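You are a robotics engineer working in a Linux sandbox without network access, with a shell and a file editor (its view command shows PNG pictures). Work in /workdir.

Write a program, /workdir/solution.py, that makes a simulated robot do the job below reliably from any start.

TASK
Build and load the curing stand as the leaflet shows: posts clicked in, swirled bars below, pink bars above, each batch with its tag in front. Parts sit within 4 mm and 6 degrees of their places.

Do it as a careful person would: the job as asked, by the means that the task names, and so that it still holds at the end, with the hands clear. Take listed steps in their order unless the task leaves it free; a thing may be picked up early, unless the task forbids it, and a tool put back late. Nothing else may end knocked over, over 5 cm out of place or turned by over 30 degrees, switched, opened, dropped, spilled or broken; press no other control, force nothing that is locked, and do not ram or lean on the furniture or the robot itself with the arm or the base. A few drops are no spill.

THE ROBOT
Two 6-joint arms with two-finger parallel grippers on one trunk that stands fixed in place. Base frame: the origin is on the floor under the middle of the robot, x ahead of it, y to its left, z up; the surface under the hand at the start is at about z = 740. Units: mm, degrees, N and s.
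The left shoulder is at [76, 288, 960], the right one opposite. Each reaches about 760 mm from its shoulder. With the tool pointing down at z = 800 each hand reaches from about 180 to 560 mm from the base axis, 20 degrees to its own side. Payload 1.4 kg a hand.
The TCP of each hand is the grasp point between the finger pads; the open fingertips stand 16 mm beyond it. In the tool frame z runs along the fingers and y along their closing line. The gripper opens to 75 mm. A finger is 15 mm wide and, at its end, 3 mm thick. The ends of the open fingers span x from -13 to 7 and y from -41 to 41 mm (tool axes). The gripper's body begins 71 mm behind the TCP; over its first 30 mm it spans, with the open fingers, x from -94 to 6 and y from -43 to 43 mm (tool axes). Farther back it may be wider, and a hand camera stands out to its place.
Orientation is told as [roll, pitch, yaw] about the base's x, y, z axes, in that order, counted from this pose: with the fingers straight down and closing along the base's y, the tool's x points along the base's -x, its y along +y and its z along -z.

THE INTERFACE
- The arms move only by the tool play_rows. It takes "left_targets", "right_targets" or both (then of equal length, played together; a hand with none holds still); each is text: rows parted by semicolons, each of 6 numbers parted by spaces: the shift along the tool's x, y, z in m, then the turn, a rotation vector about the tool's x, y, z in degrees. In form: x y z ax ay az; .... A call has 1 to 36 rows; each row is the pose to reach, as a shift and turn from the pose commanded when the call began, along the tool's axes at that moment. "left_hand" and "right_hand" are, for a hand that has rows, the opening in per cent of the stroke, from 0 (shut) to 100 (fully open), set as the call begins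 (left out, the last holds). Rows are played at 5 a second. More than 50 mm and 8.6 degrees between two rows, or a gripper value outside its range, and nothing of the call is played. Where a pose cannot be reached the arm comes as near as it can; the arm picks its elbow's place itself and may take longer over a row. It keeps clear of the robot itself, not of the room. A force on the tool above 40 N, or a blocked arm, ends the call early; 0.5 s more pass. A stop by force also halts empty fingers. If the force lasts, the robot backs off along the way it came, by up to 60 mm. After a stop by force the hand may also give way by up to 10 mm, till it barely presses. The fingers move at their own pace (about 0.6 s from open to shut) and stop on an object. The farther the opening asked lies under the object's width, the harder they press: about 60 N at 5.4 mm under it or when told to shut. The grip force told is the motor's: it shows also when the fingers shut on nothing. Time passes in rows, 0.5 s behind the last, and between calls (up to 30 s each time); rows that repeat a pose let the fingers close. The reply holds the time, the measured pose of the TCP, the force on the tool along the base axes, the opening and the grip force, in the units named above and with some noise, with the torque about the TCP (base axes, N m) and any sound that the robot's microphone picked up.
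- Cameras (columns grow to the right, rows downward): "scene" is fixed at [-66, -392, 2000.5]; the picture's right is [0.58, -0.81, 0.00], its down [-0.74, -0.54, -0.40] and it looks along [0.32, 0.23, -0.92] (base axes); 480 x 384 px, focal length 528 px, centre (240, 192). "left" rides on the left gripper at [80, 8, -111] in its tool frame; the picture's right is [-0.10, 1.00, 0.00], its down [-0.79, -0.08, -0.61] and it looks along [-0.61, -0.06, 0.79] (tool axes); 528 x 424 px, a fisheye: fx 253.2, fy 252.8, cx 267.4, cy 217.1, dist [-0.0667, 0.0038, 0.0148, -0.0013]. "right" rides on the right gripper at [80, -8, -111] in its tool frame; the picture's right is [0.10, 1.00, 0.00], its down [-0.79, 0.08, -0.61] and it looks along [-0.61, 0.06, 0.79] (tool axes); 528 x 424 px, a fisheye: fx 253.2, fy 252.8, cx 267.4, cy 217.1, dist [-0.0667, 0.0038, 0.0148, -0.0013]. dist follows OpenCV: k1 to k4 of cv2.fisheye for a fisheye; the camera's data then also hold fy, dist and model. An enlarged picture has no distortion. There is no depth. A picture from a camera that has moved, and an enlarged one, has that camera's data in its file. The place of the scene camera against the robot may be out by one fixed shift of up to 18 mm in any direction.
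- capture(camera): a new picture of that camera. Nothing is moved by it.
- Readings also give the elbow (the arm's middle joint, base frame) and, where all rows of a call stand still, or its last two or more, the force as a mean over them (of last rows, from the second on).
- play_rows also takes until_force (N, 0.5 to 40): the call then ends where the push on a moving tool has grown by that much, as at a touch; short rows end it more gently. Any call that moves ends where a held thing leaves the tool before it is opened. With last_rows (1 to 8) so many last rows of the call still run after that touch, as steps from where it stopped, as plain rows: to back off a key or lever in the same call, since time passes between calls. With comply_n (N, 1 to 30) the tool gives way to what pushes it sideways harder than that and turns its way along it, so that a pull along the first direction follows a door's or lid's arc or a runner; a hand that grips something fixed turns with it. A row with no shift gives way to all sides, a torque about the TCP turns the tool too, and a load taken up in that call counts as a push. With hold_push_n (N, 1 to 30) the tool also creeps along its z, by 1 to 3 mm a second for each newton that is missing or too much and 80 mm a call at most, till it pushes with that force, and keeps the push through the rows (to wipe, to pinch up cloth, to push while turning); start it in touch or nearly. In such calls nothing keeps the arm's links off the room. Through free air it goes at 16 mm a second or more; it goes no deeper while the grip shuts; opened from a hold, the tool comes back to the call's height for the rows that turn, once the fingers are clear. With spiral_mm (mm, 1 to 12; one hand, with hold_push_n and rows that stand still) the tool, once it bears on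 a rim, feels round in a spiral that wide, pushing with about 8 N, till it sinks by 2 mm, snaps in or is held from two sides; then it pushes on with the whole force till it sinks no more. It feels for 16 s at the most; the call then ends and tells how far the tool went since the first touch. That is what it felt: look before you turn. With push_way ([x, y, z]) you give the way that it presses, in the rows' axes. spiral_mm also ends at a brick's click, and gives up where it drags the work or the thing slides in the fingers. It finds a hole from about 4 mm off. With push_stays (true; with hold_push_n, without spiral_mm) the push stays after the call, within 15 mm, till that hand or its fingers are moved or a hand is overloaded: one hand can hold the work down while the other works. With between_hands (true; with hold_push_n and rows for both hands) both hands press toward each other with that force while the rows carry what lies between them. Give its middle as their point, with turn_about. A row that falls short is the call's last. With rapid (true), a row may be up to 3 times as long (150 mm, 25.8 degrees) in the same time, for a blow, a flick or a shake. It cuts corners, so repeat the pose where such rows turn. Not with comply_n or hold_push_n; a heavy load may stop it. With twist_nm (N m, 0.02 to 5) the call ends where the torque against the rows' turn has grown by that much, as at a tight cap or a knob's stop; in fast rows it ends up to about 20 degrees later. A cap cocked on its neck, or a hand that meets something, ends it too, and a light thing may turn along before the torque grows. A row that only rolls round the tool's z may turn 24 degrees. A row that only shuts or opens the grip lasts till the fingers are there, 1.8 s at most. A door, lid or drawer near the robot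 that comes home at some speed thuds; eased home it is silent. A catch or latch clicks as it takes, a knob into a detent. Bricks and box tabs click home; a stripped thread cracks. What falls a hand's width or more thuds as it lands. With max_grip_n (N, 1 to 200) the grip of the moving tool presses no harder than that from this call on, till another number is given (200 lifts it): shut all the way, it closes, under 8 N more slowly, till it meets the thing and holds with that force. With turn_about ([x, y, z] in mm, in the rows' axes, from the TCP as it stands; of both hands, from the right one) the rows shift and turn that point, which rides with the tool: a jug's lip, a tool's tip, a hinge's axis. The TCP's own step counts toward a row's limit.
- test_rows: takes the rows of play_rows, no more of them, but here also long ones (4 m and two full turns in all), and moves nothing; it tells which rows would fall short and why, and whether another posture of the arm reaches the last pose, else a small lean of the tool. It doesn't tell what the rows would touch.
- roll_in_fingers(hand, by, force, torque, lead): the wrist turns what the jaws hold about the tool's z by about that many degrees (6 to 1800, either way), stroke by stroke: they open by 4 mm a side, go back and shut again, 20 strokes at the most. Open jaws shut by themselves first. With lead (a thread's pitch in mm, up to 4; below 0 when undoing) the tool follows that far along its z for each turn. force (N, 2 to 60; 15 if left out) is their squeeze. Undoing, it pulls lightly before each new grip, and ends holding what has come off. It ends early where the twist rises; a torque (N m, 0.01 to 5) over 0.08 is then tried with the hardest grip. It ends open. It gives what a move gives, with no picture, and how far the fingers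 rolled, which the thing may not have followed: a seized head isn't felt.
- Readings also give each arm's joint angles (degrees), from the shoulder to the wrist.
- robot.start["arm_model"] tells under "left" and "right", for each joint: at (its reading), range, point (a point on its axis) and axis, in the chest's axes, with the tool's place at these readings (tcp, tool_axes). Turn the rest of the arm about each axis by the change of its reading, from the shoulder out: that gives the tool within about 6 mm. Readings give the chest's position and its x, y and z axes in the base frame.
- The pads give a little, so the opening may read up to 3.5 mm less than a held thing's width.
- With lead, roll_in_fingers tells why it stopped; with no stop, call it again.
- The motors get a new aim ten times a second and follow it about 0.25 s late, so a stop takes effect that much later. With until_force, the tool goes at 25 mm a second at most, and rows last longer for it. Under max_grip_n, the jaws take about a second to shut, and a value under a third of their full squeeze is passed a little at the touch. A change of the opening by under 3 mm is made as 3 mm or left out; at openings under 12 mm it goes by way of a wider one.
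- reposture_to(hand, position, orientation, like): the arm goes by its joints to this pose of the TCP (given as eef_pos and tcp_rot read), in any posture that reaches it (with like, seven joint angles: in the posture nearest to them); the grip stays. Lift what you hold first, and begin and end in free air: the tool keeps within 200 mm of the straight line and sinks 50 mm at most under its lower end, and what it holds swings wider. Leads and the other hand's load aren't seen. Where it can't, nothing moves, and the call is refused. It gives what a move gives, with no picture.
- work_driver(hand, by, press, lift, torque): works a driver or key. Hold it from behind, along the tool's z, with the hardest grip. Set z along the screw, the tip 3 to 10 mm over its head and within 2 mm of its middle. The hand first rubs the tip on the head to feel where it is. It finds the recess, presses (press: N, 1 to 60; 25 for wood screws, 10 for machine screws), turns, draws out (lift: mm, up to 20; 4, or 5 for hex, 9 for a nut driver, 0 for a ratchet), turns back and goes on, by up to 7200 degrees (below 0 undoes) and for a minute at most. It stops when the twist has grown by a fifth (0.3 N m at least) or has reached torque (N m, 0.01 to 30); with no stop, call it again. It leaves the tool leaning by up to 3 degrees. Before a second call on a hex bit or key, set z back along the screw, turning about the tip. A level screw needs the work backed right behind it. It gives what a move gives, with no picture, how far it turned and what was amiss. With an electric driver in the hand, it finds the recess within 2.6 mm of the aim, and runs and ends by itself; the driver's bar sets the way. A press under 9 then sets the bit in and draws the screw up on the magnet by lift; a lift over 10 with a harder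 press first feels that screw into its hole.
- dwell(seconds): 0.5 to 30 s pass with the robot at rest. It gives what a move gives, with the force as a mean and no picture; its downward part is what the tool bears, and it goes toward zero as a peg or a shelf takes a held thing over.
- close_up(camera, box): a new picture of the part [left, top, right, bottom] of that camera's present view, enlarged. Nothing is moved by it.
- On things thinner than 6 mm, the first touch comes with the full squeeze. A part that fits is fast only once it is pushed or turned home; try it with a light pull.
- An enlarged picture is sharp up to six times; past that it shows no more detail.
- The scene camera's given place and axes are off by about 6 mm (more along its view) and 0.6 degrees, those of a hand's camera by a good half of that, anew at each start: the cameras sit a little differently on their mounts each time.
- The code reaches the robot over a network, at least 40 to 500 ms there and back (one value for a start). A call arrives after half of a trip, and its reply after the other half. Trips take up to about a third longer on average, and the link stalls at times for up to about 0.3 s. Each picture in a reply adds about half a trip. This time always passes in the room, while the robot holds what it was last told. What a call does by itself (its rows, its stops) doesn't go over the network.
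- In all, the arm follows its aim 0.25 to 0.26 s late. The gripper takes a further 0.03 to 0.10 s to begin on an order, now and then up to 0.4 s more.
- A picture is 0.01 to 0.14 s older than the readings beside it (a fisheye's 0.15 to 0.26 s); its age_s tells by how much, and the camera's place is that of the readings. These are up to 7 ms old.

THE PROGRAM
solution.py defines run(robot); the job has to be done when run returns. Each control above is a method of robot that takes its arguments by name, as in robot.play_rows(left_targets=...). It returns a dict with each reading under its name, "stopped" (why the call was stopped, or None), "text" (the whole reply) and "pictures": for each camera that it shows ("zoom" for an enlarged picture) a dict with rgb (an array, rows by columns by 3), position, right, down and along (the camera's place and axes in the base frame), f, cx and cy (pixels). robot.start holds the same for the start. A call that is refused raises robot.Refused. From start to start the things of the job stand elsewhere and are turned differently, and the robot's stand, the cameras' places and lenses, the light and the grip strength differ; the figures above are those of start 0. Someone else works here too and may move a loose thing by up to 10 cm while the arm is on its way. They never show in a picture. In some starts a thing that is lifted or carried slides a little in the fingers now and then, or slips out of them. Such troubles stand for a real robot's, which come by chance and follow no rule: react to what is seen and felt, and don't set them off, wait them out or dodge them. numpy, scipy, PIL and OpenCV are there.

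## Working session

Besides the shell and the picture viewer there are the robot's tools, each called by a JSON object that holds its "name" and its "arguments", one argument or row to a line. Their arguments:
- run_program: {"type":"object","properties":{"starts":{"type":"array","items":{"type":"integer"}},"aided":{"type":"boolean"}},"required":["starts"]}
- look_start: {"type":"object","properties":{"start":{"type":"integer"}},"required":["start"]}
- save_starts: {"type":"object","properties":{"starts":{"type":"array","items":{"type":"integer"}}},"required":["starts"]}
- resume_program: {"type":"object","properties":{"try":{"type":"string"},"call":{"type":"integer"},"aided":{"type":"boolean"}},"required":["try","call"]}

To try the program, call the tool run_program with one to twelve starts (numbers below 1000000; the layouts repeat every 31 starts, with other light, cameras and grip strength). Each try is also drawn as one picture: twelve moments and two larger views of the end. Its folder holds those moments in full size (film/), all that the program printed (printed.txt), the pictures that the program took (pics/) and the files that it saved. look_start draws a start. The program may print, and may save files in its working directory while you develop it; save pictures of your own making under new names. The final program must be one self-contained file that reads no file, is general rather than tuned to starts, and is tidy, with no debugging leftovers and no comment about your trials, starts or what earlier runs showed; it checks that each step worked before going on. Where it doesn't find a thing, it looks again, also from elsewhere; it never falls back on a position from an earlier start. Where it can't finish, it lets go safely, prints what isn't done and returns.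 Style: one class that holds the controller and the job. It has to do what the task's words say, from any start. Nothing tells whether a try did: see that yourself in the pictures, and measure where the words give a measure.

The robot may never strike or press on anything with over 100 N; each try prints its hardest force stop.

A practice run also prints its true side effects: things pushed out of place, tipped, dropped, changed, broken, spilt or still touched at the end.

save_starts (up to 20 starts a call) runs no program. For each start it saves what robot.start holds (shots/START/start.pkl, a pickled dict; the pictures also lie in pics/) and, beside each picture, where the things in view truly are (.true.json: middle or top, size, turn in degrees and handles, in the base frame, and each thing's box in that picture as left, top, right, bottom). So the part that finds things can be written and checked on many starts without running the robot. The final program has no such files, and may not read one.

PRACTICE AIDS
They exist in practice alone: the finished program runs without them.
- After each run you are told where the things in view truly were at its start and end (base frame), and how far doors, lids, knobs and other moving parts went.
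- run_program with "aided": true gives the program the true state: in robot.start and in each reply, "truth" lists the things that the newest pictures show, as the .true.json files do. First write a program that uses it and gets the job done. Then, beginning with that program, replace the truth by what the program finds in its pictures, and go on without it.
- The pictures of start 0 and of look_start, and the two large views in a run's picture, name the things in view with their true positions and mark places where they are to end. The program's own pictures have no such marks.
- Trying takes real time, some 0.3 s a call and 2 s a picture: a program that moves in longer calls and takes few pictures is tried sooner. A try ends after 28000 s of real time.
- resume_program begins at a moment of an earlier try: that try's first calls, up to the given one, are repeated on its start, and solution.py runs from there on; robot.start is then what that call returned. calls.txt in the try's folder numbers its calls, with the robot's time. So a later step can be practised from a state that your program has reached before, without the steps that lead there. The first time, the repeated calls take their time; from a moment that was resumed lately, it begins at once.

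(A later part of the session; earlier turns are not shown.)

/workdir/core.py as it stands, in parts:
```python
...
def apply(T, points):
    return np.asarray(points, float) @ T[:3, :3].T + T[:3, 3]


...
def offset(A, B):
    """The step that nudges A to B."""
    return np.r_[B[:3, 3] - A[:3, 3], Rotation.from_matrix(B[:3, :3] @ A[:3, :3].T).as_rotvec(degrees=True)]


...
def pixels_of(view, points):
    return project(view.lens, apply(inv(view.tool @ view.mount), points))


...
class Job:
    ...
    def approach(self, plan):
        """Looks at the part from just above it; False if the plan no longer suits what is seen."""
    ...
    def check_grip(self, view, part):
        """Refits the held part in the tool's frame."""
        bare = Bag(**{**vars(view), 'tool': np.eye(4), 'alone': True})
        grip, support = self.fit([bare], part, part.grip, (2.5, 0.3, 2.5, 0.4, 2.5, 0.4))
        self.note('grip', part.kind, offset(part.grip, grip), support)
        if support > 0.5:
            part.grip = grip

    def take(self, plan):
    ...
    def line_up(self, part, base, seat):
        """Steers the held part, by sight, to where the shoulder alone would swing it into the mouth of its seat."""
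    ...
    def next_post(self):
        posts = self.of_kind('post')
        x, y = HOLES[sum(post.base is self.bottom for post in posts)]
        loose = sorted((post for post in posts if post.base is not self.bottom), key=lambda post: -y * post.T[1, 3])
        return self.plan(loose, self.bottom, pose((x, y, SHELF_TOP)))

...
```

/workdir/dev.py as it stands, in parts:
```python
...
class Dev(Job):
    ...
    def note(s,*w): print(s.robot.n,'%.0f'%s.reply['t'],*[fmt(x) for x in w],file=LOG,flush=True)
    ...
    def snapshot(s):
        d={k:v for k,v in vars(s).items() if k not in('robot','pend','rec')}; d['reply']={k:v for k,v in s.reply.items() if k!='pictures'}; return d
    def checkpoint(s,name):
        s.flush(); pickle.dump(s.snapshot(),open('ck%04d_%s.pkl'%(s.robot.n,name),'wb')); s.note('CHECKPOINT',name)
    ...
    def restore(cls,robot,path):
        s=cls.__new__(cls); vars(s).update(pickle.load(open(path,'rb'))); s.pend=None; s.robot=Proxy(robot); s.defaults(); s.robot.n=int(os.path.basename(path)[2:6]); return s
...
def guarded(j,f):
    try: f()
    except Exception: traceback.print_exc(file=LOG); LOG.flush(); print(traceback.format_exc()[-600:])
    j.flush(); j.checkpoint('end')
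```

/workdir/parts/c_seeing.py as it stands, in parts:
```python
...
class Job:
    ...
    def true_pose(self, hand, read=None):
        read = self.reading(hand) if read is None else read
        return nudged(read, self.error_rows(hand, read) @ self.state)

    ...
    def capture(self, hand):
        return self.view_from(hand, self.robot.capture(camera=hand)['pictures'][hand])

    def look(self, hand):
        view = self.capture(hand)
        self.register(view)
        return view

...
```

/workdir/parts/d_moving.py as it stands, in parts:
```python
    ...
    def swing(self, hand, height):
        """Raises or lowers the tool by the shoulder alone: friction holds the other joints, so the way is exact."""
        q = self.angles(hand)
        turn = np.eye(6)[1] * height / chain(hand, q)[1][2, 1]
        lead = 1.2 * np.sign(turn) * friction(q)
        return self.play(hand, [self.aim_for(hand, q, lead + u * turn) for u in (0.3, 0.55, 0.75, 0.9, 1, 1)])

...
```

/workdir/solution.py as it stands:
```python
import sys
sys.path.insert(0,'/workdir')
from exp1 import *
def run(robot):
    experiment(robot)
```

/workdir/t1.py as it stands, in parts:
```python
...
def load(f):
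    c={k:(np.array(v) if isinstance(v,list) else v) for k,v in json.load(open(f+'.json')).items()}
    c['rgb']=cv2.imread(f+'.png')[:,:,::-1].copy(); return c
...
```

```bash
cd /workdir && cat parts/d_moving.py parts/e_job.py
```

```text
    # ------------------------------------------------------------ moving

    def note(self, *words):
        pass

    def play(self, hand, aims, opening=None, **options):
        """Commands the tool through the poses, one to a row; False where the robot stopped on the way."""
        skin_points = hand_points(round(max(self.opening(hand), opening or 0)))
        if opening is not None:
            options[hand + '_hand'] = float(np.clip(opening / 0.75, 0, 100))
        aims = list(aims)
        for _ in range(len(aims) // 12 + 6):
            path = [self.aim[hand]]
            while aims and len(path) <= 36:
                step = offset(path[-1], aims[0])
                share = 1 / (int(max(np.linalg.norm(step[:3]) / 44, np.linalg.norm(step[3:]) / 8.3)) + 1)
                aim = aims.pop(0) if share == 1 else nudged(path[-1], share * step)
                intrusion = np.clip(1 - gap(apply(aim, skin_points), ROBOT), 0, 5)
                path.append(pose((intrusion, 0, 0)) @ aim)
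            rows = [offset(np.eye(4), inv(path[0]) @ aim) * [1e-3, 1e-3, 1e-3, 1, 1, 1] for aim in path[1:]]
            options[hand + '_targets'] = ';'.join(' '.join('%.5f' % v for v in row) for row in rows)
            self.reply = self.robot.play_rows(**options)
            short = re.search(r'out of reach.*?row (\d+)', self.reply['text'])
            way = np.linalg.norm(offset(path[0], path[-1]) * [1, 1, 1, 3, 3, 3])
            self.aim[hand], self.aim_doubt[hand] = path[-1], self.aim_doubt[hand] + LOST_AIM * (0.002 + way / 4000)
            if short or self.reply['stopped']:
                self.aim[hand], self.aim_doubt[hand] = self.reading(hand), 4 * LOST_AIM
            if self.reply['stopped']:
                self.note('STOP', self.reply['stopped'])
                return False
            if short:
                self.note('SHORT', len(path) - 1, [l[55:] for l in self.reply['text'].split('\n') if 'out of reach' in l])
                aims = path[int(short[1]) + 2:] + aims
            if not aims:
                break
        return True

    def posture(self, hand, T, least_bend=0.0):
        return joints(hand, self.read_pose(hand, T), least_bend)

    def aim_for(self, hand, q, lead=0.0, push=0.0):
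        """The command under which the arm, with its load, rests at q and pushes down so hard, led by some degrees."""
        part = self.held(hand)
        give = np.degrees(np.degrees(chain(hand, q)[1][2]) / 1000 / STIFFNESS)
        return chain(hand, q + lead + give * ((STYLES[part.kind].weight if part else 0) - push))[0]

    def correct_aim(self, hand, lack, scatter):
        """Learns where the commanded pose truly is from the degrees by which joints fell short of their places."""
        H, P = np.linalg.inv(chain(hand, self.angles(hand))[1]), self.aim_doubt[hand]
        gain = P @ H.T @ np.linalg.inv(H @ P @ H.T + np.diag(scatter ** 2))
        self.aim[hand], self.aim_doubt[hand] = nudged(self.aim[hand], -gain @ lack), P - gain @ H @ P

    def glide(self, hand, targets, pace=35.0, opening=None, by_joints=False):
        """Moves the tool through true poses, on straight lines or by its joints, leading each by its friction."""
        corners = [self.reading(hand)] + [self.read_pose(hand, T) for T in targets]
        mark, sense, aims = joints(hand, corners[0]), np.zeros(6), []
        for A, B in zip(corners, corners[1:]):
            step, a, b = offset(A, B), joints(hand, A), joints(hand, B)
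            n = int(1.5 * max(np.linalg.norm(step[:3]) / pace, np.linalg.norm(step[3:]) / 6, np.abs(b - a).max() / 7)) + 2
            for u in np.minimum(np.arange(1, n + 2) / n, 1):
                u = u * u * (3 - 2 * u)
                q = a + u * (b - a) if by_joints else joints(hand, nudged(A, step * u))
                moved = np.abs(q - mark) > 0.06
                sense, mark = np.where(moved, np.sign(q - mark), sense), np.where(moved, q, mark)
                aims.append(self.aim_for(hand, q, sense * friction(q)))
        arrived = self.play(hand, aims, opening)
        self.note('glide', hand, offset(corners[-1], self.reading(hand)), 'q', q, q - self.angles(hand), sense)
        if arrived and by_joints:
            self.correct_aim(hand, q - self.angles(hand), np.where(sense, 0.2, 0.8))
        return arrived

    def misses(self, hand, goal, tip, swing):
        """The miss of a point of the tool from its place in the read pose goal, and the joints' effect on it.

        With swing the sideways miss is taken from the arc that the shoulder alone would describe."""
        now, J, rows = self.reading(hand), chain(hand, self.angles(hand))[1], np.eye(6)
        rows[:3, 3:] = np.radians(np.cross(now[:3, :3] @ tip, np.eye(3)))
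        arc = rows[:3] @ J[:, 1]
        rows[:2] -= swing * np.outer(arc[:2] / arc[2], rows[2])
        return rows @ offset(now, goal), rows @ J

    def trim(self, hand, T, slack, tip=PAD, swing=False, pulses=14):
        """Nudges the joints with short pulses, after which friction holds them, until the tool is at a true pose.

        All joints make the rough steps; the light ones of the wrist make the fine ones."""
        goal, trace = self.read_pose(hand, T), []
        for _ in range(pulses):
            (miss, J), q = self.misses(hand, goal, tip, swing), self.angles(hand)
            share = np.abs(miss) / slack
            trace.append('%.1f%s' % (share.max(), 'xyzrpw'[share.argmax()]))
            if share.max() < 1:
                break
            if share[2:5].max() > 1 or np.abs(miss[:2]).max() > 2.2:
                J = J / [[1.5], [1.5], [2], [0.5], [0.5], [0.5]]
                step = np.linalg.solve(J.T @ J + 0.3 * np.eye(6), J.T @ (miss / [1.5, 1.5, 2, 0.5, 0.5, 0.5]))
                step[np.abs(step) < 0.15] = 0
                trace[-1] += '*'
            else:
                step = np.r_[0, 0, 0, np.linalg.solve(J[[0, 1, 5], 3:], (miss * (share > 0.6))[[0, 1, 5]])]
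                step[np.abs(step) < 0.3 * np.abs(step).max()] = 0
            step = step / max(np.abs(step).max() / 1.5, 1)
            pulse = np.sign(step) * (friction(q) + self.stickiness[hand]) + step / PULSE_GAIN
            if not self.play(hand, [self.aim_for(hand, q, pulse)] * 2 + [self.aim_for(hand, q + step)]):
                break
            lack = (q + step - self.angles(hand)) / PULSE_GAIN
            self.pulsed(hand, q, step, pulse)
            self.correct_aim(hand, lack, np.where(step, 0.3 + 0.5 * np.abs(step), 1.5))
            self.stickiness[hand] = np.clip(self.stickiness[hand] + 0.25 * np.clip(lack * np.sign(step), -0.4, 0.4), -0.4, 0.6)
        self.note('trim', hand, ' '.join(trace), offset(goal, self.reading(hand)), 'st', self.stickiness[hand])

    def pulsed(self, *a):
        pass

    def swung(self, hand, T, height):
        """The true pose that lies so much higher than T by a turn of the shoulder alone."""
        q = self.posture(hand, T)
        return self.true_pose(hand, chain(hand, q + np.eye(6)[1] * height / chain(hand, q)[1][2, 1])[0])

    def swing(self, hand, height):
        """Raises or lowers the tool by the shoulder alone: friction holds the other joints, so the way is exact."""
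        q = self.angles(hand)
        turn = np.eye(6)[1] * height / chain(hand, q)[1][2, 1]
        lead = 1.2 * np.sign(turn) * friction(q)
        return self.play(hand, [self.aim_for(hand, q, lead + u * turn) for u in (0.3, 0.55, 0.75, 0.9, 1, 1)])

    def press(self, hand, q, forces):
        """Pushes straight down from the posture q with one force after the other."""
        return self.play(hand, [self.aim_for(hand, q, push=force) for force in forces])

    def set_fingers(self, hand, opening, force=None):
        options = {} if force is None else {'max_grip_n': force}
        self.play(hand, [self.aim[hand]] * (2 if opening else 6), opening, **options)

    # ------------------------------------------------------------ finding a way

    def reaches(self, hand, T, margin=6.0):
        return joint_margin(self.posture(hand, T)) >= margin

    def obstacles(self, but=None):
        return solids([(part.T, BOXES[part.kind]) for part in self.parts
                       if part.T is not None and part.hand is None and part is not but] + self.keep_out)

    def clearance(self, hand, T, carried, obstacles):
        """How far points carried by the tool at T stay from the table, the robot and the obstacles."""
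        points = apply(T, carried)
        room = gap(points, obstacles)
        return min(room, gap(apply(self.read_pose(hand, T), carried), ROBOT)) if points[:, 0].min() < 210 else room

    def route(self, hand, start, goal, carried, obstacles):
        """The corners of a clear and low way by the joints from start to goal; None if there is none.

        The way keeps 14 mm from everything, except near its ends, which may be closer."""
        ends = [(T[:3, 3], min(self.clearance(hand, T, carried, obstacles) - 2.5, 1.5)) for T in (start, goal)]

        def tool_at(q):
            return self.true_pose(hand, chain(hand, q)[0])

        def passable(a, b):
            step = offset(tool_at(a), tool_at(b))
            n = int(max(np.linalg.norm(step[:3]) / 10, np.linalg.norm(step[3:]) / 4)) + 1
            for k in sorted(range(1, n + 1), key=lambda k: k % 4):
                T = tool_at(a + (b - a) * k / n)
                needed = min(14, *(least + 0.2 * np.linalg.norm(T[:2, 3] - p[:2]) for p, least in ends))
                if self.clearance(hand, T, carried, obstacles) < needed:
                    return False
            return True

        def lifts(T, height):
            """Postures over T at a height: straight up, or leaning or drawn aside, as far as the arm reaches."""
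            outward = unit((T[:3, 3] - shoulder(hand)) * [1, 1, 0])
            ahead, lean = np.eye(6)[0], np.r_[0, 0, 0, np.cross(outward, [0, 0, 1])]
            for step in (0 * lean, 15 * lean, 30 * ahead, -30 * ahead, 30 * lean, 15 * lean - 40 * ahead, 70 * ahead):
                q = self.posture(hand, nudged(raised(T, max(height - T[2, 3], 0)), step), 18).clip(JOINT_LOW, JOINT_HIGH)
                if passable(self.posture(hand, T), q):
                    yield q

        for height in np.arange(min(max(start[2, 3], goal[2, 3]), 1000), 1030, 20):
            ups = list(islice(lifts(start, height), 3))
            for down in islice(lifts(goal, height), 3 if ups else 0):
                for up in ups:
                    if passable(up, down):
                        corners = [start, tool_at(up), tool_at(down), goal]
                        return [B for A, B in zip(corners, corners[1:]) if np.abs(offset(A, B)).max() > 1] or [goal]
        return None

    def held(self, hand):
        return next((part for part in self.parts if part.hand == hand), None)

    @staticmethod
    def loaded_hand(kind, grip):
        """Points on the skin of the hand and of the part that it holds."""
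        return np.vstack([hand_points(STYLES[kind].width)] + [apply(grip, skin(low, high, 14)) for low, high in BOXES[kind]])

    def travel(self, hand, goal, opening=None):
        """Takes the tool, with what it holds, round everything to a true pose."""
        other = 'left' if hand == 'right' else 'right'
        if np.linalg.norm(self.true_pose(other)[:3, 3] - REST[other][:3, 3]) > 40 and goal is not REST[hand]:
            self.travel(other, REST[other])
        if opening and opening < self.opening(hand) - 3:
            self.set_fingers(hand, opening)
        part = self.held(hand)
        carried = self.loaded_hand(part.kind, part.grip) if part else hand_points(opening or round(self.opening(hand)))
        corners = self.route(hand, self.true_pose(hand), goal, carried, self.obstacles())
        if corners is None:
            raise Trouble('the %s hand finds no clear way' % hand)
        if not self.glide(hand, corners, 30 if part else 40, opening, by_joints=True):
            raise Trouble('the %s hand was stopped: %s' % (hand, self.reply['stopped']))
    # ------------------------------------------------------------ finding the parts

    def look_from(self, hand, place, yaw=0.0, tilt=0.0, opening=None):
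        """A view from a place, or from the nearest one toward the resting place that the arm reaches."""
        T = pose(place, tool_turn(yaw, tilt))
        for _ in range(40):
            if self.reaches(hand, T, 8):
                break
            T = nudged(T, np.r_[8 * unit((REST[hand][:3, 3] - T[:3, 3]) * [1, 1, 0]), 0, 0, 0])
        self.travel(hand, T, opening)
        return self.capture(hand)

    def survey_shelves(self, hand):
        first = self.view_from(hand, self.robot.start['pictures'][hand])
        first.opening = self.robot.start[hand + '_opening']
        middle = 0.0 if self.bottom.T is None else self.bottom.T[1, 3]
        for x, y in ((340, 50), (320, -70), (320, 160), (400, 50), (270, 50)):
            view = self.look_from(hand, (x, middle + y * SIDE[hand], 985), opening=75)
            self.calibrate([first, view])
            self.adopt(view, self.find_shelves(view))
            if view.support.get('bottom shelf', 0) > 0.7 and self.green.T is not None:
                return
        raise Trouble('the shelves were not found')

    def survey_rack(self, hand):
        for x, y in ((45, 70), (20, 0), (60, 130)):
            view = self.look_from(hand, (*apply(self.bottom.T, (x, y * SIDE[hand], 0))[:2], 915), tilt=22)
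            self.register(view)
            if self.rack.T is None and (guess := self.find_rack(view)):
                self.adopt(view, guess)
            if self.rack.T is not None:
                return view
        raise Trouble('the rack was not found')

    def survey_side(self, hand, xs):
        """Views along the strip of table on the hand's side of the shelves."""
        views = []
        for x in xs:
            views.append(self.look_from(hand, (x, self.bottom.T[1, 3] + 215 * SIDE[hand], 915), yaw=-80 * SIDE[hand]))
            self.register(views[-1])
        return views

    def add_bars(self, views, side):
        start = pose((410, self.bottom.T[1, 3] + 250 * side, TABLE + BAR[2]))
        for support, kind, T in self.bar_candidates(views, start, (270, 150), 100):
            if len(self.of_kind(kind)) < 6 and not self.occupied(apply(T, lattice(3 - BAR, BAR - 3, 12))):
                self.note('bar', kind, support, T[:2, 3], heading(T))
                self.set_in(self.new_part(kind), self.table, inv(self.table.T) @ T)

    def of_kind(self, kind):
        return [part for part in self.parts if part.kind == kind and part.T is not None]

    @staticmethod
    def set_in(part, base, seat):
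        part.T, part.base, part.seat = base.T @ seat, base, seat

    def survey(self):
        rack_views = []
        for hand in SIDE:
            self.travel(hand, REST[hand])
        for hand in ('left', 'right'):
            self.survey_shelves(hand)
            rack_views.append(self.survey_rack(hand))
            if hand == 'left':
                for y in RACK_POSTS:
                    self.set_in(self.new_part('post'), self.rack, pose((0, y, RACK[2])))
            x = self.bottom.T[0, 3]
            self.add_bars(self.survey_side(hand, (x + 70, x - 60, x - 180)), SIDE[hand])
        seats = [pose((0, y, 15)) for y in RACK_TAGS]
        face = lattice((-1.5, -20, 0), (-1.5, 20, 16), 4)
        seats.sort(key=lambda seat: np.median(self.colours(rack_views, self.rack.T @ seat, face) @ PINK))
        for kind, seat in zip(('swirl tag', 'rose tag'), seats):
            self.set_in(self.new_part(kind), self.rack, seat)
        self.fence()

    def fence(self):
        """Keeps the hands off the leaflet, which leans back behind all the parts, and off the next workplace."""
        foot = max(self.rack.T[0, 3] + 50, *(part.T[0, 3] + 15 for part in self.parts))
        self.keep_out += [(pose((foot, self.bottom.T[1, 3], TABLE), ry(30)), np.array([((0, -300, 40), (60, 300, 330))], float)),
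                         (pose(self.bottom.T[:3, 3]), np.array([((-260, -700, 0), (200, -415, 70))], float))]
```

```bash
cd /workdir && cat parts/f_job.py dev.py
```

```text
    # ------------------------------------------------------------ planning a transfer

    def grasps(self, part, goal, awkward):
        """Ways to hold a part, the likeliest first; awkward ones are off its middle or by the fingertips.

        Each gives the hand, the part's turn at the pick and at the goal (it looks the same either way),
        the tool's pose in the part's frame, and how far the tool leans sideways at the pick."""
        def grasp(tilt, shift=(0, 0, 0)):
            R = tool_turn(0, tilt)
            return pose(np.array([0, 0, STYLES[part.kind].height]) + shift - R @ PAD, R)

        def bearing(hand, T):
            return np.degrees(np.arctan2(*(T[:3, 3] - shoulder(hand))[1::-1])) - heading(T)

        hands = sorted(SIDE, key=lambda hand: -SIDE[hand] * (part.T[1, 3] + goal[1, 3]))
        if part.kind == 'post':
            swings = (0, 25, -25, 50, -50)
            return [(hand, bearing(hand, part.T) + a, bearing(hand, goal) + b, grasp(tilt), 0)
                    for tilt, hand, b, a in product((43, 50) if awkward else (15, 22, 29, 36), hands, swings, swings)]
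        if part.kind == 'green shelf':
            return [(hand, 0, 0, grasp(tilt, (0, 48 * awkward * SIDE[hand], 0)), 0)
                    for tilt, hand in product((10, 5, 15, 0, 20, -5), hands)]
        if 'tag' in part.kind:
            return [(hand, 0, 0, grasp(tilt), lean) for lean, tilt, hand in
                    product((3, -3, 9, -9) if awkward else (0, 6, -6), (20, 25, 15, 30, 35, 40), hands)]
        shifts = ((0, 0, 9), (-20, 0, 9), (20, 0, 9)) if awkward else ((0, 0, 0),)
        return [(hand, flip, 0, grasp(tilt, shift), lean) for shift, lean, tilt, hand, flip in
                product(shifts, (0, 7, -7, 14, -14, 21, -21), (10, 20, 0, 28, -10, 35), hands, (0, 180))]

    def suits(self, plan, spare):
        """Whether the arm reaches both ends of a plan, and the fingers fit there, with that much to spare."""
        hand, style = plan.hand, STYLES[plan.part.kind]
        pick, place = plan.part.T @ plan.taking, plan.base.T @ plan.seat @ plan.grasp
        if not all(self.reaches(hand, tool, margin + spare) for tool, margin in (
                (pick, 2), (place, 4), (raised(pick, style.clear), -1), (raised(place, style.depth + 15), 1))):
            return False
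        itself, points = solids([(plan.part.T, BOXES[plan.part.kind])]), hand_points(plan.opening)
        return (all(gap(apply(raised(pick, z), points), itself) >= min(2.2 + spare / 3, style.room) for z in (0, 10, 20))
                and all(self.clearance(hand, raised(T, z), hand_points(opening), plan.others) >= min(spare, style.room)
                        for T, opening in ((pick, plan.opening), (place, style.width + 8)) for z in (0, 15, 30)))

    def plan(self, parts, base, seat):
        """A way to bring one of the parts to a seat on the base, with room to spare if there is any; else None."""
        for (spare, awkward), part in product(((5, False), (2.5, False), (4, True), (2, True), (0.5, False), (0.5, True)), parts):
            style, others = STYLES[part.kind], self.obstacles(part)
            for hand, turn, end_turn, grasp, lean in self.grasps(part, base.T @ seat, awkward):
                pad = apply(grasp, PAD)
                plan = Bag(hand=hand, part=part, base=base, seat=seat @ pose(R=rz(end_turn)), turn=pose(R=rz(turn)), grasp=grasp,
                           taking=pose(R=rz(turn)) @ pose(pad, rx(lean)) @ pose(-pad) @ grasp, spare=spare, others=others)
                ends = part.T @ plan.taking, base.T @ plan.seat @ grasp
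                if any(joint_margin(joints(hand, T)) < -12 for T in ends):
                    continue
                for plan.opening in style.width + np.array([16, 13, 10, 8, 20]):
                    if self.suits(plan, spare):
                        if self.route(hand, *(raised(T, style.depth + 10) for T in ends), self.loaded_hand(part.kind, inv(grasp)), others):
                            self.note('plan', part.kind, part.number, hand, 'turn', turn, end_turn, 'tilt', np.degrees(np.arcsin(grasp[0, 2])), 'lean', lean, 'at', pad, 'open', plan.opening, 'spare', spare)
                            return plan
                        break
        return None

    # ------------------------------------------------------------ taking and setting parts

    def follow(self, view, part):
        """Refits a part that stands where it was last seen; False if it is not there."""
        if part.number < len(self.marks):
            return view.support.get(part.kind, 0) > 0.7
        T, support = self.fit([view], part, part.T, STYLES[part.kind].spread)
        self.note('follow', part.kind, part.number, offset(part.T, T), support)
        if support > 0.62:
            self.set_in(part, part.base, inv(part.base.T) @ T)
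        return support > 0.62

    def approach(self, plan):
        """Looks at the part from just above it; False if the plan no longer suits what is seen."""
        hand, part, style = plan.hand, plan.part, STYLES[plan.part.kind]
        self.travel(hand, raised(part.T @ plan.taking, style.clear), plan.opening)
        view = self.look(hand)
        if not self.follow(view, part):
            raise Trouble('the %s is not where it was' % part.kind)
        for other in self.parts:
            if other is not part and other.base is self.table and np.linalg.norm(offset(other.T, part.T)[:3]) < 90:
                self.follow(view, other)
        plan.others = self.obstacles(part)
        return np.linalg.norm(offset(view.tool, raised(part.T @ plan.taking, style.clear))[:3]) < 12 and self.suits(plan, 0.6 * plan.spare)

    def check_grip(self, view, part):
        """Refits the held part in the tool's frame."""
        bare = Bag(**{**vars(view), 'tool': np.eye(4), 'alone': True})
        grip, support = self.fit([bare], part, part.grip, (2.5, 0.3, 2.5, 0.4, 2.5, 0.4))
        self.note('grip', part.kind, offset(part.grip, grip), support)
        if support > 0.5:
            part.grip = grip

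    def take(self, plan):
        hand, part, style = plan.hand, plan.part, STYLES[plan.part.kind]

        def pick(height=0.0):
            return raised(part.T @ plan.taking, height)

        self.trim(hand, pick(style.clear), 1.5 * GRASP_SLACK)
        self.glide(hand, [pick()], 15)
        self.trim(hand, pick(), GRASP_SLACK, pulses=5)
        self.note('at grasp', offset(pick(), self.true_pose(hand)))
        if offset(pick(), self.true_pose(hand))[2] > 6:
            self.glide(hand, [pick(style.clear)], 15)
            raise Trouble('the fingers do not pass the %s' % part.kind)
        step = offset(inv(plan.taking) @ plan.turn, inv(self.true_pose(hand)) @ part.T @ plan.turn) * [1, 0, 1, 0, 1, 0]
        self.set_fingers(hand, 0, style.force)
        self.note('closed', self.opening(hand), self.reply[hand + '_grip_force'])
        if not style.width - 5 < self.opening(hand) < style.width + 2:
            self.set_fingers(hand, plan.opening)
            self.glide(hand, [pick(style.clear)], 15)
            raise Trouble('the fingers missed the %s' % part.kind)
        part.hand, part.grip, part.base = hand, nudged(inv(plan.grasp), step), None
        self.glide(hand, [pick(style.depth + 10)], 8)

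    def line_up(self, part, base, seat):
        """Steers the held part, by sight, to where the shoulder alone would swing it into the mouth of its seat."""
        hand, style = part.hand, STYLES[part.kind]

        def hover():
            return self.swung(hand, raised(base.T @ seat, style.depth) @ inv(part.grip), HOVER)

        self.travel(hand, raised(hover(), 6))
        for k in range(7):
            self.check_grip(self.look(hand), part)
            tip = apply(part.grip, (0, 0, -style.foot))
            miss = self.misses(hand, self.read_pose(hand, hover()), tip, True)[0]
            self.note('miss', miss)
            if k and (np.abs(miss) < 1.4 * style.slack).all():
                return
            self.trim(hand, hover(), style.slack, tip, True)

    def put(self, part, base, seat):
        hand, style = part.hand, STYLES[part.kind]

        def miss():
            return offset(base.T @ seat, self.true_pose(hand) @ part.grip)

        for _ in range(4):
            self.line_up(part, base, seat)
            self.swing(hand, style.depth - 7 - miss()[2])
            self.note('in', miss(), self.reply[hand + '_wrist_force'])
            if miss()[2] < style.depth - 3:
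                self.glide(hand, [raised(base.T @ seat, -3) @ inv(part.grip)], 6)
                self.note('down', miss(), self.reply[hand + '_wrist_force'], self.reply['text'].count('click'))
                if miss()[2] < style.depth / 2:
                    return
            self.glide(hand, [raised(self.true_pose(hand), style.depth + 8 - miss()[2])], 10)
        raise Trouble('the %s does not go in' % part.kind)

    def click_in(self, part, base, seat):
        hand = part.hand
        q, force = self.angles(hand), 0
        for more in (10, 16, 22, 28, 34):
            pressed = self.press(hand, q, np.r_[np.linspace(force, more, 4)[1:], more, more])
            force = more
            self.note('press', force, offset(base.T @ seat, self.true_pose(hand) @ part.grip), joints(hand, self.reading(hand)) - q,
                      self.reply[hand + '_wrist_force'], self.reply[hand + '_wrist_torque'], [l for l in self.reply['text'].split('\n') if 'ound' in l or 'click' in l])
            if not pressed or 'click' in self.reply['text']:
                break
        if pressed:
            self.press(hand, self.angles(hand), np.linspace(force, 0, 6)[1:])

    def let_go(self, part, base, seat):
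        hand, style = part.hand, STYLES[part.kind]
        self.set_fingers(hand, style.width + 9)
        part.hand = None
        self.set_in(part, base, seat)
        if part is self.green:
            self.doubt(part, 5 * LYING, afresh=True)
        self.doubt(self.bottom, LYING)
        self.glide(hand, [raised(self.true_pose(hand), style.clear)], 12)
        view = self.look(hand)
        T, support = self.fit([view], part, part.T, (2, 2, 3, 2, 2, 2))
        self.note('result', part.kind, offset(base.T @ seat, T), support)

    def transfer(self, planner):
        """Carries out what the planner proposes, asking it anew where a close look shows things otherwise."""
        for k in range(5):
            plan = planner()
            if plan is None:
                raise Trouble('no arm reaches')
            if k == 0:
                self.checkpoint(plan.part.kind.replace(' ', '_'))
            if self.approach(plan):
                break
        self.take(plan)
        self.put(plan.part, plan.base, plan.seat)
        if plan.part.kind == 'post':
            self.click_in(plan.part, plan.base, plan.seat)
        self.let_go(plan.part, plan.base, plan.seat)

    # ------------------------------------------------------------ the leaflet's steps

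    def next_bar(self, shelf, kind):
        """Fills the pockets from the far end; a pocket beyond the first arm's reach is served by way of a nearer one."""
        seats, bars = [pose((0, y, POCKET_FLOOR + BAR[2])) for y in POCKETS], self.of_kind(kind)
        loose = sorted((bar for bar in bars if bar.base is not shelf), key=lambda bar: bar.T[0, 3])
        filled = {np.abs(POCKETS - bar.seat[1, 3]).argmin(): bar for bar in bars if bar.base is shelf}
        side = np.sign(np.mean([bar.T[1, 3] for bar in loose]) - shelf.T[1, 3])
        empty = sorted((k for k in range(6) if k not in filled), key=lambda k: side * k)
        passing = [bar for k, bar in filled.items() if side * k > side * empty[0]]
        plan = self.plan(passing + loose[:1], shelf, seats[empty[0]])
        for choice, k in product((loose[:1], loose[1:]), empty):
            plan = plan or self.plan(choice, shelf, seats[k])
        return plan

    def next_post(self):
        posts = self.of_kind('post')
        x, y = HOLES[sum(post.base is self.bottom for post in posts)]
        loose = sorted((post for post in posts if post.base is not self.bottom), key=lambda post: -y * post.T[1, 3])
        return self.plan(loose, self.bottom, pose((x, y, SHELF_TOP)))

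    def aside(self, tag):
        """A plan to stand a tag on the table, as far from everything as may be."""
        obstacles, spots = self.obstacles(tag), []
        for x, y, yaw in product(range(-150, 60, 25), range(-400, -180, 8), (0, 90, -90)):
            T = self.bottom.T @ pose((x, y, TAG[2]), rz(yaw))
            spots.append((gap(apply(raised(T, 45), skin(-TAG, TAG * [1, 1, -1], 5)), obstacles, 45.0), T))
        spots.sort(key=lambda spot: -spot[0])
        return next(filter(None, (self.plan([tag], self.table, inv(self.table.T) @ T) for _, T in spots[:40])), None)

    def fill(self, kind, base, planner):
        while any(part.base is not base for part in self.of_kind(kind)):
            self.transfer(planner)

    def checkpoint(self, name):
        pass

    def build(self):
        bottom, green, slot = self.bottom, self.green, pose((SLOT_X, 0, SLOT_FLOOR + TAG[2]))
        swirl_tag, rose_tag = self.of_kind('swirl tag'), self.of_kind('rose tag')
        self.fill('swirled bar', bottom, lambda: self.next_bar(bottom, 'swirled bar'))
        self.fill('swirl tag', bottom, lambda: self.plan(swirl_tag, bottom, slot))
        # The built stand bars the way to the rack, so the rose tag waits on the table for its turn.
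        self.fill('rose tag', self.table, lambda: self.aside(rose_tag[0]))
        self.fill('post', bottom, self.next_post)
        self.fill('green shelf', bottom, lambda: self.plan([green], bottom, pose((0, 0, SHELF_TOP + POST_BODY))))
        self.fill('pink bar', green, lambda: self.next_bar(green, 'pink bar'))
        self.fill('rose tag', green, lambda: self.plan(rose_tag, green, slot))
        for hand in SIDE:
            self.travel(hand, REST[hand])

    def work(self):
        self.survey()
        self.build()


def run(robot):
    Job(robot).work()
"""development wrapper: logs, overlays, checkpoints"""
import pickle,glob,time,os,traceback
import numpy as np
np.set_printoptions(precision=2,suppress=True,linewidth=220)
import core
from core import *
LOG=open('log.txt','w')
class Proxy:
    def __init__(s,r): s._r=r; s.n=0; s.start=r.start; s.Refused=r.Refused; s.truth=None
    def __getattr__(s,k):
        f=getattr(s._r,k)
        def g(**kw):
            s.n+=1; r=f(**kw)
            if 'truth' in r: s.truth=r['truth']
            return r
        return g
def fmt(x):
    if isinstance(x,dict): return ' '.join(f'{k[0]}{fmt(v)}' for k,v in x.items())
    if isinstance(x,(float,np.floating)): return '%.2f'%x
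    if isinstance(x,(np.ndarray,list,tuple)):
        try: return '['+' '.join('%.1f'%v if abs(v)>=3 else '%.2f'%v for v in np.ravel(x))+']'
        except Exception: return str(x)
    return str(x)
def draw(j,v,sc=2,extra=()):
    im=np.clip(v.image[:,:,::-1],0,255).astype(np.uint8); im=cv2.resize(im,None,fx=sc,fy=sc,interpolation=cv2.INTER_CUBIC)
    for p,T in [(p,j.pose_in(v,p)) for p in j.parts if p.T is not None]+list(extra):
        rows=j.showing(v,p,T)
        if not len(rows): continue
        w=borne_out(j.scan(v,rows,T,2)[0])
        for u,ww in zip(pixels_of(v,apply(T,rows[:,:3])),w):
            x,y=((u+.5)*sc).astype(int); im[max(y-1,0):y+1,max(x-1,0):x+1]=(255,0,0) if ww>.4 else (0,0,255)
    return im
class Dev(Job):
    def __init__(s,robot):
        s.pend=None; s.rec=[]
        super().__init__(Proxy(robot))
    def note(s,*w): print(s.robot.n,'%.0f'%s.reply['t'],*[fmt(x) for x in w],file=LOG,flush=True)
    def flush(s):
        if s.pend is not None:
            v,n=s.pend; s.pend=None
            cv2.imwrite('o%04d.jpg'%n,draw(s,v))
            rec=dict(vars(v)); rec['image']=np.clip(v.image,0,255).astype(np.uint8)
            pickle.dump((rec,s.snapshot()),open('v%04d.pkl'%n,'wb'))
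    def view_from(s,h,pic):
        s.flush(); v=super().view_from(h,pic); s.pend=(v,s.robot.n); return v
    def play(s,*a,**k):
        s.flush(); return super().play(*a,**k)
    def register(s,v,g=None):
        pre=s.true_pose(v.hand,v.read); super().register(v,g); s.note('look',v.hand,v.tool[:3,3],'jump',offset(pre,v.tool),v.support)
    def snapshot(s):
        d={k:v for k,v in vars(s).items() if k not in('robot','pend','rec')}; d['reply']={k:v for k,v in s.reply.items() if k!='pictures'}; return d
    def checkpoint(s,name):
        s.flush(); pickle.dump(s.snapshot(),open('ck%04d_%s.pkl'%(s.robot.n,name),'wb')); s.note('CHECKPOINT',name)
    @classmethod
    def restore(cls,robot,path):
        s=cls.__new__(cls); vars(s).update(pickle.load(open(path,'rb'))); s.pend=None; s.robot=Proxy(robot); s.defaults(); s.robot.n=int(os.path.basename(path)[2:6]); return s
    def pulsed(s,h,q,step,pulse): s.note('  pulse',step,s.angles(h)-q)
    def defaults(s):
        for k,v in dict(aim_doubt={hand: 4*LOST_AIM for hand in SIDE},stickiness={hand: np.array([0.15, 0.05, 0, 0, 0, 0]) for hand in SIDE}).items():
            if not hasattr(s,k): setattr(s,k,v)
def guarded(j,f):
    try: f()
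    except Exception: traceback.print_exc(file=LOG); LOG.flush(); print(traceback.format_exc()[-600:])
    j.flush(); j.checkpoint('end')
```

```bash
cd /workdir && ls runs | tail -8; ls runs/026_start1 | grep -v '^o0\|^v0' ; grep -n 'press\|result post\|down\| in \[' runs/026_start1/log.txt | cut -c1-230 | tail -40; cat runs/026_start1/printed.txt | tail -20
```

```text
024_start1
025_start0
025_start1
025_start2
026_start0
026_start1
026_start2
027_start1
calls.txt
ck0023_swirled_bar.pkl
ck0127_swirled_bar.pkl
ck0174_swirled_bar.pkl
ck0199_swirled_bar.pkl
ck0230_swirled_bar.pkl
ck0248_swirled_bar.pkl
ck0280_swirl_tag.pkl
ck0331_rose_tag.pkl
ck0454_post.pkl
ck0505_post.pkl
ck0645_post.pkl
ck0776_post.pkl
ck0946_green_shelf.pkl
ck1072_pink_bar.pkl
ck1074_end.pkl
film
film.png
log.txt
o1008.jpg
o1023.jpg
o1038.jpg
o1053.jpg
o1072.jpg
o1074.jpg
pics
printed.txt
solution.py
v1008.pkl
v1023.pkl
v1038.pkl
v1053.pkl
v1072.pkl
v1074.pkl
217:245 447 down [-0.38 -0.03 -1.14 0.16 0.15 0.02] [3.5 -0.10 2.50] 0
244:276 502 in [-1.51 0.56 4.0 -0.76 0.63 0.28] [-2.80 0.50 1.40]
246:277 504 down [0.70 -0.67 -1.14 0.22 0.01 -0.09] [1.90 0.30 3.8] 0
277:327 583 in [-0.56 -0.04 6.6 0.43 1.31 -0.51] [-3.2 3.1 1.70]
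279:328 585 down [-0.80 -1.27 -0.60 0.28 0.35 -0.12] [1.30 0.30 5.2] 0
324:450 767 in [-4.2 0.18 5.7 2.36 0.71 0.04] [-1.50 0.00 2.00]
326:451 769 down [-5.7 0.79 0.25 0.62 1.03 -0.23] [-0.40 -2.40 8.7] 0
358:495 844 in [-0.32 -0.22 9.9 0.73 1.52 -3.1] [-6.9 1.20 1.70]
360:496 846 down [0.99 -0.74 1.19 0.12 -0.32 -0.10] [7.4 -1.20 2.30] 0
361:497 847 press 10 [-0.78 -1.28 -1.58 0.09 -0.01 -0.24] [-0.13 0.24 0.24 -0.09 -0.10 0.01] [0.20 -0.70 8.3] [0.01 0.07 0.01] []
362:498 849 press 16 [-2.67 0.09 -4.1 0.29 0.45 -0.10] [-0.07 0.55 0.25 0.09 0.02 0.04] [-2.00 0.00 13.0] [-0.01 0.00 0.04] []
363:499 851 press 22 [-4.1 0.06 -6.3 0.35 0.74 -0.20] [-0.11 0.78 0.36 0.05 -0.01 -0.01] [-0.40 0.10 17.9] [0.15 0.30 0.07] []
364:500 853 press 28 [-7.1 0.74 -9.6 0.56 1.30 -0.26] [-0.15 1.09 0.55 0.15 0.06 -0.07] [-0.30 0.40 24.0] [0.06 -0.07 -0.01] []
365:501 854 press 34 [-9.9 1.66 -15.3 0.73 2.08 -0.26] [-0.11 1.88 0.52 0.20 0.04 -0.10] [1.60 -0.60 25.9] [0.02 -0.04 0.07] []
368:505 860 result post [0.42 -0.18 0.73 0.28 -0.08 0.00] 0.90
410:637 1053 in [-1.32 0.95 10.6 -6.1 -1.87 10.5] [-1.00 -2.20 3.6]
412:638 1055 down [0.90 -1.85 0.17 -0.43 -0.59 0.20] [0.10 1.30 5.6] 0
413:639 1057 press 10 [-1.76 -0.42 -2.34 -0.54 -0.30 0.40] [0.29 0.25 0.08 0.00 -0.09 -0.04] [1.20 0.00 10.1] [-0.06 0.15 0.02] []
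414:640 1059 press 16 [-4.2 -1.40 -4.9 -0.68 0.07 0.40] [0.29 0.36 0.40 -0.03 -0.08 -0.05] [2.00 0.70 13.8] [-0.08 0.41 0.03] []
415:641 1061 press 22 [-7.2 -2.75 -8.0 -0.79 0.57 0.36] [0.24 0.49 0.79 -0.05 0.02 -0.10] [0.00 0.00 20.1] [-0.07 0.33 0.04] []
417:642 1063 press 28 [-0.17 -1.47 -1.84 -0.51 -0.61 0.24] [0.14 0.17 0.22 -0.36 -0.18 0.01] [0.00 -0.30 5.3] [-0.16 0.26 0.00] []
420:645 1068 result post [0.91 0.08 0.10 -0.50 0.76 0.00] 0.92
462:766 1248 in [-1.14 1.11 8.7 -1.87 6.3 5.4] [-3.1 0.60 2.10]
464:767 1250 down [-0.66 -1.65 1.86 -0.39 0.24 0.07] [4.7 -0.10 5.3] 0
465:768 1252 press 10 [-2.45 -1.30 -0.53 -0.40 0.56 -0.08] [0.08 0.24 0.22 -0.18 -0.14 -0.06] [1.20 -0.50 10.0] [0.07 0.31 -0.05] []
466:769 1254 press 16 [-4.8 0.06 -2.27 -0.20 1.02 -0.03] [0.15 0.38 0.30 0.11 -0.09 -0.11] [0.30 1.00 14.8] [0.05 0.25 -0.01] []
467:770 1256 press 22 [-7.4 -0.07 -4.7 -0.08 1.50 -0.12] [0.02 0.64 0.45 0.19 -0.07 -0.09] [-1.20 0.40 19.9] [0.01 0.27 -0.06] []
468:771 1258 press 28 [-11.4 1.43 -10.2 0.14 2.36 -0.02] [0.09 1.38 0.71 0.08 -0.06 -0.06] [0.10 0.00 24.0] [0.03 0.18 -0.04] []
469:772 1260 press 34 [-12.0 2.61 -12.4 0.29 2.63 0.03] [0.21 1.80 0.68 0.00 -0.03 -0.16] [-2.00 -1.00 28.1] [0.22 0.28 0.09] []
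472:776 1266 result post [0.22 -0.05 0.65 0.11 -0.10 0.00] 0.97
534:917 1511 in [-0.98 0.60 11.1 -3.6 4.0 2.54] [-4.5 -2.50 3.8]
548:938 1539 in [-1.82 0.01 9.9 -1.63 1.54 0.50] [-2.20 -2.00 3.1]
550:939 1541 down [-0.46 -1.20 0.62 -0.26 0.09 0.01] [0.10 0.30 10.5] 0
551:940 1543 press 10 [-2.84 -1.34 -0.58 -0.37 0.49 0.07] [0.13 0.07 0.10 0.21 0.07 -0.10] [0.60 1.60 7.3] [-0.07 0.10 -0.07] []
552:941 1545 press 16 [-5.9 -1.78 -2.66 -0.49 1.09 0.20] [0.16 0.20 0.17 0.60 0.28 -0.15] [0.20 0.80 13.9] [0.01 0.08 -0.06] []
553:942 1546 press 22 [-9.5 -2.83 -5.9 -0.62 1.58 0.36] [0.19 0.38 0.64 0.44 0.45 -0.11] [-0.50 -0.40 18.0] [-0.06 0.07 -0.07] []
555:943 1549 press 28 [-2.50 -0.16 -1.07 -0.34 0.28 0.41] [0.26 0.22 0.20 -0.23 0.14 0.11] [0.50 -1.00 3.8] [-0.38 0.44 -0.06] []
558:946 1553 result post [0.51 -0.10 0.32 -0.52 0.37 -0.00] 0.93
599:1068 1732 in [0.42 0.41 18.1 -2.49 3.1 0.05] [-7.4 3.6 -0.90]
601:1069 1735 down [0.08 -1.58 2.50 -0.75 -0.14 -0.12] [11.2 -5.9 0.20] 0
n work
    self.build()
    ~~~~~~~~~~^^
  File "/workdir/core.py", line 1297, in build
    self.fill('pink bar', green, lambda: self.next_bar(green, 'pink bar'))
    ~~~~~~~~~^^^^^^^^^^^^^^^^^^^^^^^^^^^^^^^^^^^^^^^^^^^^^^^^^^^^^^^^^^^^^
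  File "/workdir/core.py", line 1283, in fill
    self.transfer(planner)
    ~~~~~~~~~~~~~^^^^^^^^^
  File "/workdir/core.py", line 1243, in transfer
    if self.approach(plan):
       ~~~~~~~~~~~~~^^^^^^
  File "/workdir/core.py", line 1136, in approach
    raise Trouble('the %s is not where it was' % part.kind)
core.Trouble: the pink bar is not where it was
```

```bash
cd /workdir && python3 -c "
import json
d=json.load(open('shots/1/pics/000_scene.true.json')) if False else None
import glob
f=glob.glob('shots/1/**/*scene*.true.json',recursive=True)[0]
d=json.load(open(f))
print(json.dumps(d)[:3500])
"; tail -30 runs/026_start1/calls.txt | cut -c1-200
```

```text
{"time_s": 0.0, "things": [{"name": "bottom slatted shelf", "centre": [462.0, 35.0, 748.0], "size": [340.0, 131.0, 17.0], "yaw": -91.0, "tilt": 0, "foot_top_z": [740.0, 757.0], "box": [216, 157, 284, 242]}, {"name": "green-ended shelf", "centre": [297.0, 43.0, 748.0], "size": [340.0, 131.0, 17.0], "yaw": -89.0, "tilt": 0, "foot_top_z": [740.0, 757.0], "box": [167, 182, 239, 263]}, {"name": "swirled soap bar", "centre": [253.0, 281.0, 770.0], "size": [83.0, 60.0, 28.0], "yaw": -87.0, "tilt": 90, "foot_top_z": [740.0, 800.0], "box": [138, 157, 152, 183]}, {"name": "swirled soap bar", "centre": [304.0, 302.0, 770.0], "size": [83.0, 60.0, 28.0], "yaw": -84.0, "tilt": 90, "foot_top_z": [740.0, 800.0], "box": [149, 147, 165, 163]}, {"name": "swirled soap bar", "centre": [357.0, 305.0, 770.0], "size": [83.0, 60.0, 28.0], "yaw": -94.0, "tilt": 90, "foot_top_z": [740.0, 800.0], "box": [164, 141, 175, 156]}, {"name": "swirled soap bar", "centre": [441.0, 302.0, 770.0], "size": [83.0, 60.0, 28.0], "yaw": -87.0, "tilt": 90, "foot_top_z": [740.0, 800.0]}, {"name": "swirled soap bar", "centre": [513.0, 286.0, 770.0], "size":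 [83.0, 60.0, 28.0], "yaw": -93.0, "tilt": 90, "foot_top_z": [740.0, 800.0]}, {"name": "swirled soap bar", "centre": [575.0, 265.0, 770.0], "size": [83.0, 60.0, 28.0], "yaw": -69.0, "tilt": 90, "foot_top_z": [740.0, 800.0], "box": [221, 128, 243, 152]}, {"name": "batch tag", "centre": [580.0, 168.0, 764.0], "size": [50.0, 3.0, 36.0], "yaw": -89.0, "tilt": 0, "foot_top_z": [746.0, 782.0], "box": [243, 149, 252, 162]}, {"name": "rose clay soap bar", "centre": [254.0, -215.0, 770.0], "size": [83.0, 60.0, 28.0], "yaw": -79.0, "tilt": 90, "foot_top_z": [740.0, 800.0], "box": [209, 262, 235, 296]}, {"name": "rose clay soap bar", "centre": [320.0, -257.0, 770.0], "size": [83.0, 60.0, 28.0], "yaw": -110.0, "tilt": 90, "foot_top_z": [740.0, 800.0], "box": [242, 261, 257, 298]}, {"name": "rose clay soap bar", "centre": [379.0, -214.0, 770.0], "size": [83.0, 60.0, 28.0], "yaw": -92.0, "tilt": 90, "foot_top_z": [740.0, 800.0], "box": [247, 242, 270, 277]}, {"name": "rose clay soap bar", "centre": [435.0, -237.0, 770.0], "size": [83.0, 60.0, 28.0], "yaw": -80.0, "tilt": 90, "foot_top_z": [740.0, 800.0], "box": [265, 240, 292, 273]}, {"name": "rose clay soap bar", "centre": [511.0, -218.0, 770.0], "size": [83.0, 60.0, 28.0], "yaw": -85.0, "tilt": 90, "foot_top_z": [740.0, 800.0], "box": [283, 225, 308, 258]}, {"name": "rose clay soap bar", "centre": [585.0, -241.0, 770.0], "size": [83.0, 60.0, 28.0], "yaw": -98.0, "tilt": 90, "foot_top_z": [740.0, 800.0], "box": [308, 219, 331, 253]}, {"name": "batch tag", "centre": [585.0, -102.0, 764.0], "size": [50.0, 3.0, 36.0], "yaw": -89.0, "tilt": 0, "foot_top_z": [746.0, 782.0], "box": [288, 199, 298, 214]}]}
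1045 1700.4 s play_rows
1046 1701.8 s play_rows
1047 1703.2 s play_rows
1048 1704.5 s play_rows
1049 1706.0 s play_rows
1050 1707.4 s play_rows
1051 1708.7 s play_rows
1052 1710.1 s play_rows
1053 1710.4 s capture
1054 1712.0 s play_rows
1055 1713.4 s play_rows
1056 1714.8 s play_rows
1057 1716.3 s play_rows
1058 1717.7 s play_rows
1059 1719.1 s play_rows
1060 1720.5 s play_rows
1061 1722.0 s play_rows
1062 1723.3 s play_rows
1063 1724.7 s play_rows
1064 1726.1 s play_rows
1065 1727.5 s play_rows
1066 1728.8 s play_rows
1067 1730.2 s play_rows
1068 1732.3 s play_rows
1069 1734.7 s play_rows
1070 1736.0 s play_rows
1071 1738.0 s play_rows
1072 1738.3 s capture
1073 1745.3 s play_rows
1074 1745.6 s capture
```

```bash
cd /workdir && cat build.sh ed.py lg.sh; cat > exp2.py <<'EOF'
import sys; sys.path.insert(0,'/workdir')
from dev import *
def zoom(j,hand,pts,name,pad=14):
    v=j.capture(hand); uv=pixels_of(v,np.array(pts,float)); lo=uv.min(0)-pad; hi=uv.max(0)+pad
    c=(lo+hi)/2; h=max((hi-lo)[0]/1.245,(hi-lo)[1],71)/2
    box=[int(c[0]-1.245*h),int(c[1]-h),int(c[0]+1.245*h),int(c[1]+h)]
    box=[max(box[0],0),max(box[1],0),min(box[2],528),min(box[3],424)]
    r=j.robot.close_up(camera=hand,box=box); p=r['pictures']['zoom']
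    cv2.imwrite(name+'.png',p['rgb'][:,:,::-1]); pickle.dump((p,v.tool,v.mount,v.read,j.snapshot()),open(name+'.pkl','wb'))
    j.note('zoom',box,p['rgb'].shape,{k:v for k,v in p.items() if k!='rgb'})
def run(robot):
    j=Dev.restore(robot,'/workdir/runs/026_start2/ck0531_post.pkl')
    def f():
        plan=j.next_post(); hand=plan.hand; part=plan.part
        j.approach(plan); j.take(plan)
        j.check_grip(j.look(hand),part)
        zoom(j,hand,apply(j.true_pose(hand)@part.grip,[(0,0,-16),(0,0,10)]),'z1')
        j.line_up(part,plan.base,plan.seat)
        zoom(j,hand,apply(j.true_pose(hand)@part.grip,[(0,0,-20),(0,0,6)]),'z2')
        j.checkpoint('lined')
        miss=lambda: offset(plan.base.T@plan.seat,j.true_pose(hand)@part.grip)
        j.swing(hand,7-miss()[2]); j.note('in',miss())
        zoom(j,hand,apply(j.true_pose(hand)@part.grip,[(0,0,-20),(0,0,6)]),'z3')
        way=j.true_pose(hand)[:3,:3].T@[0,0,-1]
        r=j.robot.play_rows(**{hand+'_targets':'0 0 0 0 0 0;0 0 0 0 0 0'},hold_push_n=25,spiral_mm=3,push_way=[float(x) for x in way]); j.reply=r
        j.note('spiral',miss(),r['text'])
        zoom(j,hand,apply(j.true_pose(hand)@part.grip,[(0,0,-20),(0,0,6)]),'z4')
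        r=j.robot.play_rows(**{hand+'_targets':';'.join(['0 0 0 0 0 0']*15)},hold_push_n=30,push_way=[float(x) for x in way]); j.reply=r
        j.note('push',miss(),r['text'])
        zoom(j,hand,apply(j.true_pose(hand)@part.grip,[(0,0,-20),(0,0,6)]),'z5')
    guarded(j,f)
EOF
cp exp2.py solution.py; sh build.sh
```

```text
cat /workdir/parts/*.py > /workdir/core.py
def sub(path,a,b,cnt=1):
    path='/workdir/parts/'+path
    s=open(path).read(); assert s.count(a)>=1,(path,a); open(path,'w').write(s.replace(a,b) if cnt==0 else s.replace(a,b,cnt))
def between(path,a,b,new):
    path='/workdir/parts/'+path
    s=open(path).read(); i=s.index(a); k=s.index(b,i) if b else len(s); open(path,'w').write(s[:i]+new+s[k:])
A,B,C,D,E,F='a_geometry.py b_models.py c_seeing.py d_moving.py e_job.py f_job.py'.split()
#!/bin/sh
# lg.sh run [from] [to] : compact log
awk -v a=${2:-0} -v b=${3:-99999} '($1~/^[0-9]+$/) && $1>=a && $1<=b' $1/log.txt | grep -v -E "${X:- glide | pulse | look |CHECKPOINT}" | sed -e 's/\([ [-]\)0\.\([0-9]\)/\1.\2/g' | cut -c1-${W:-200}
```

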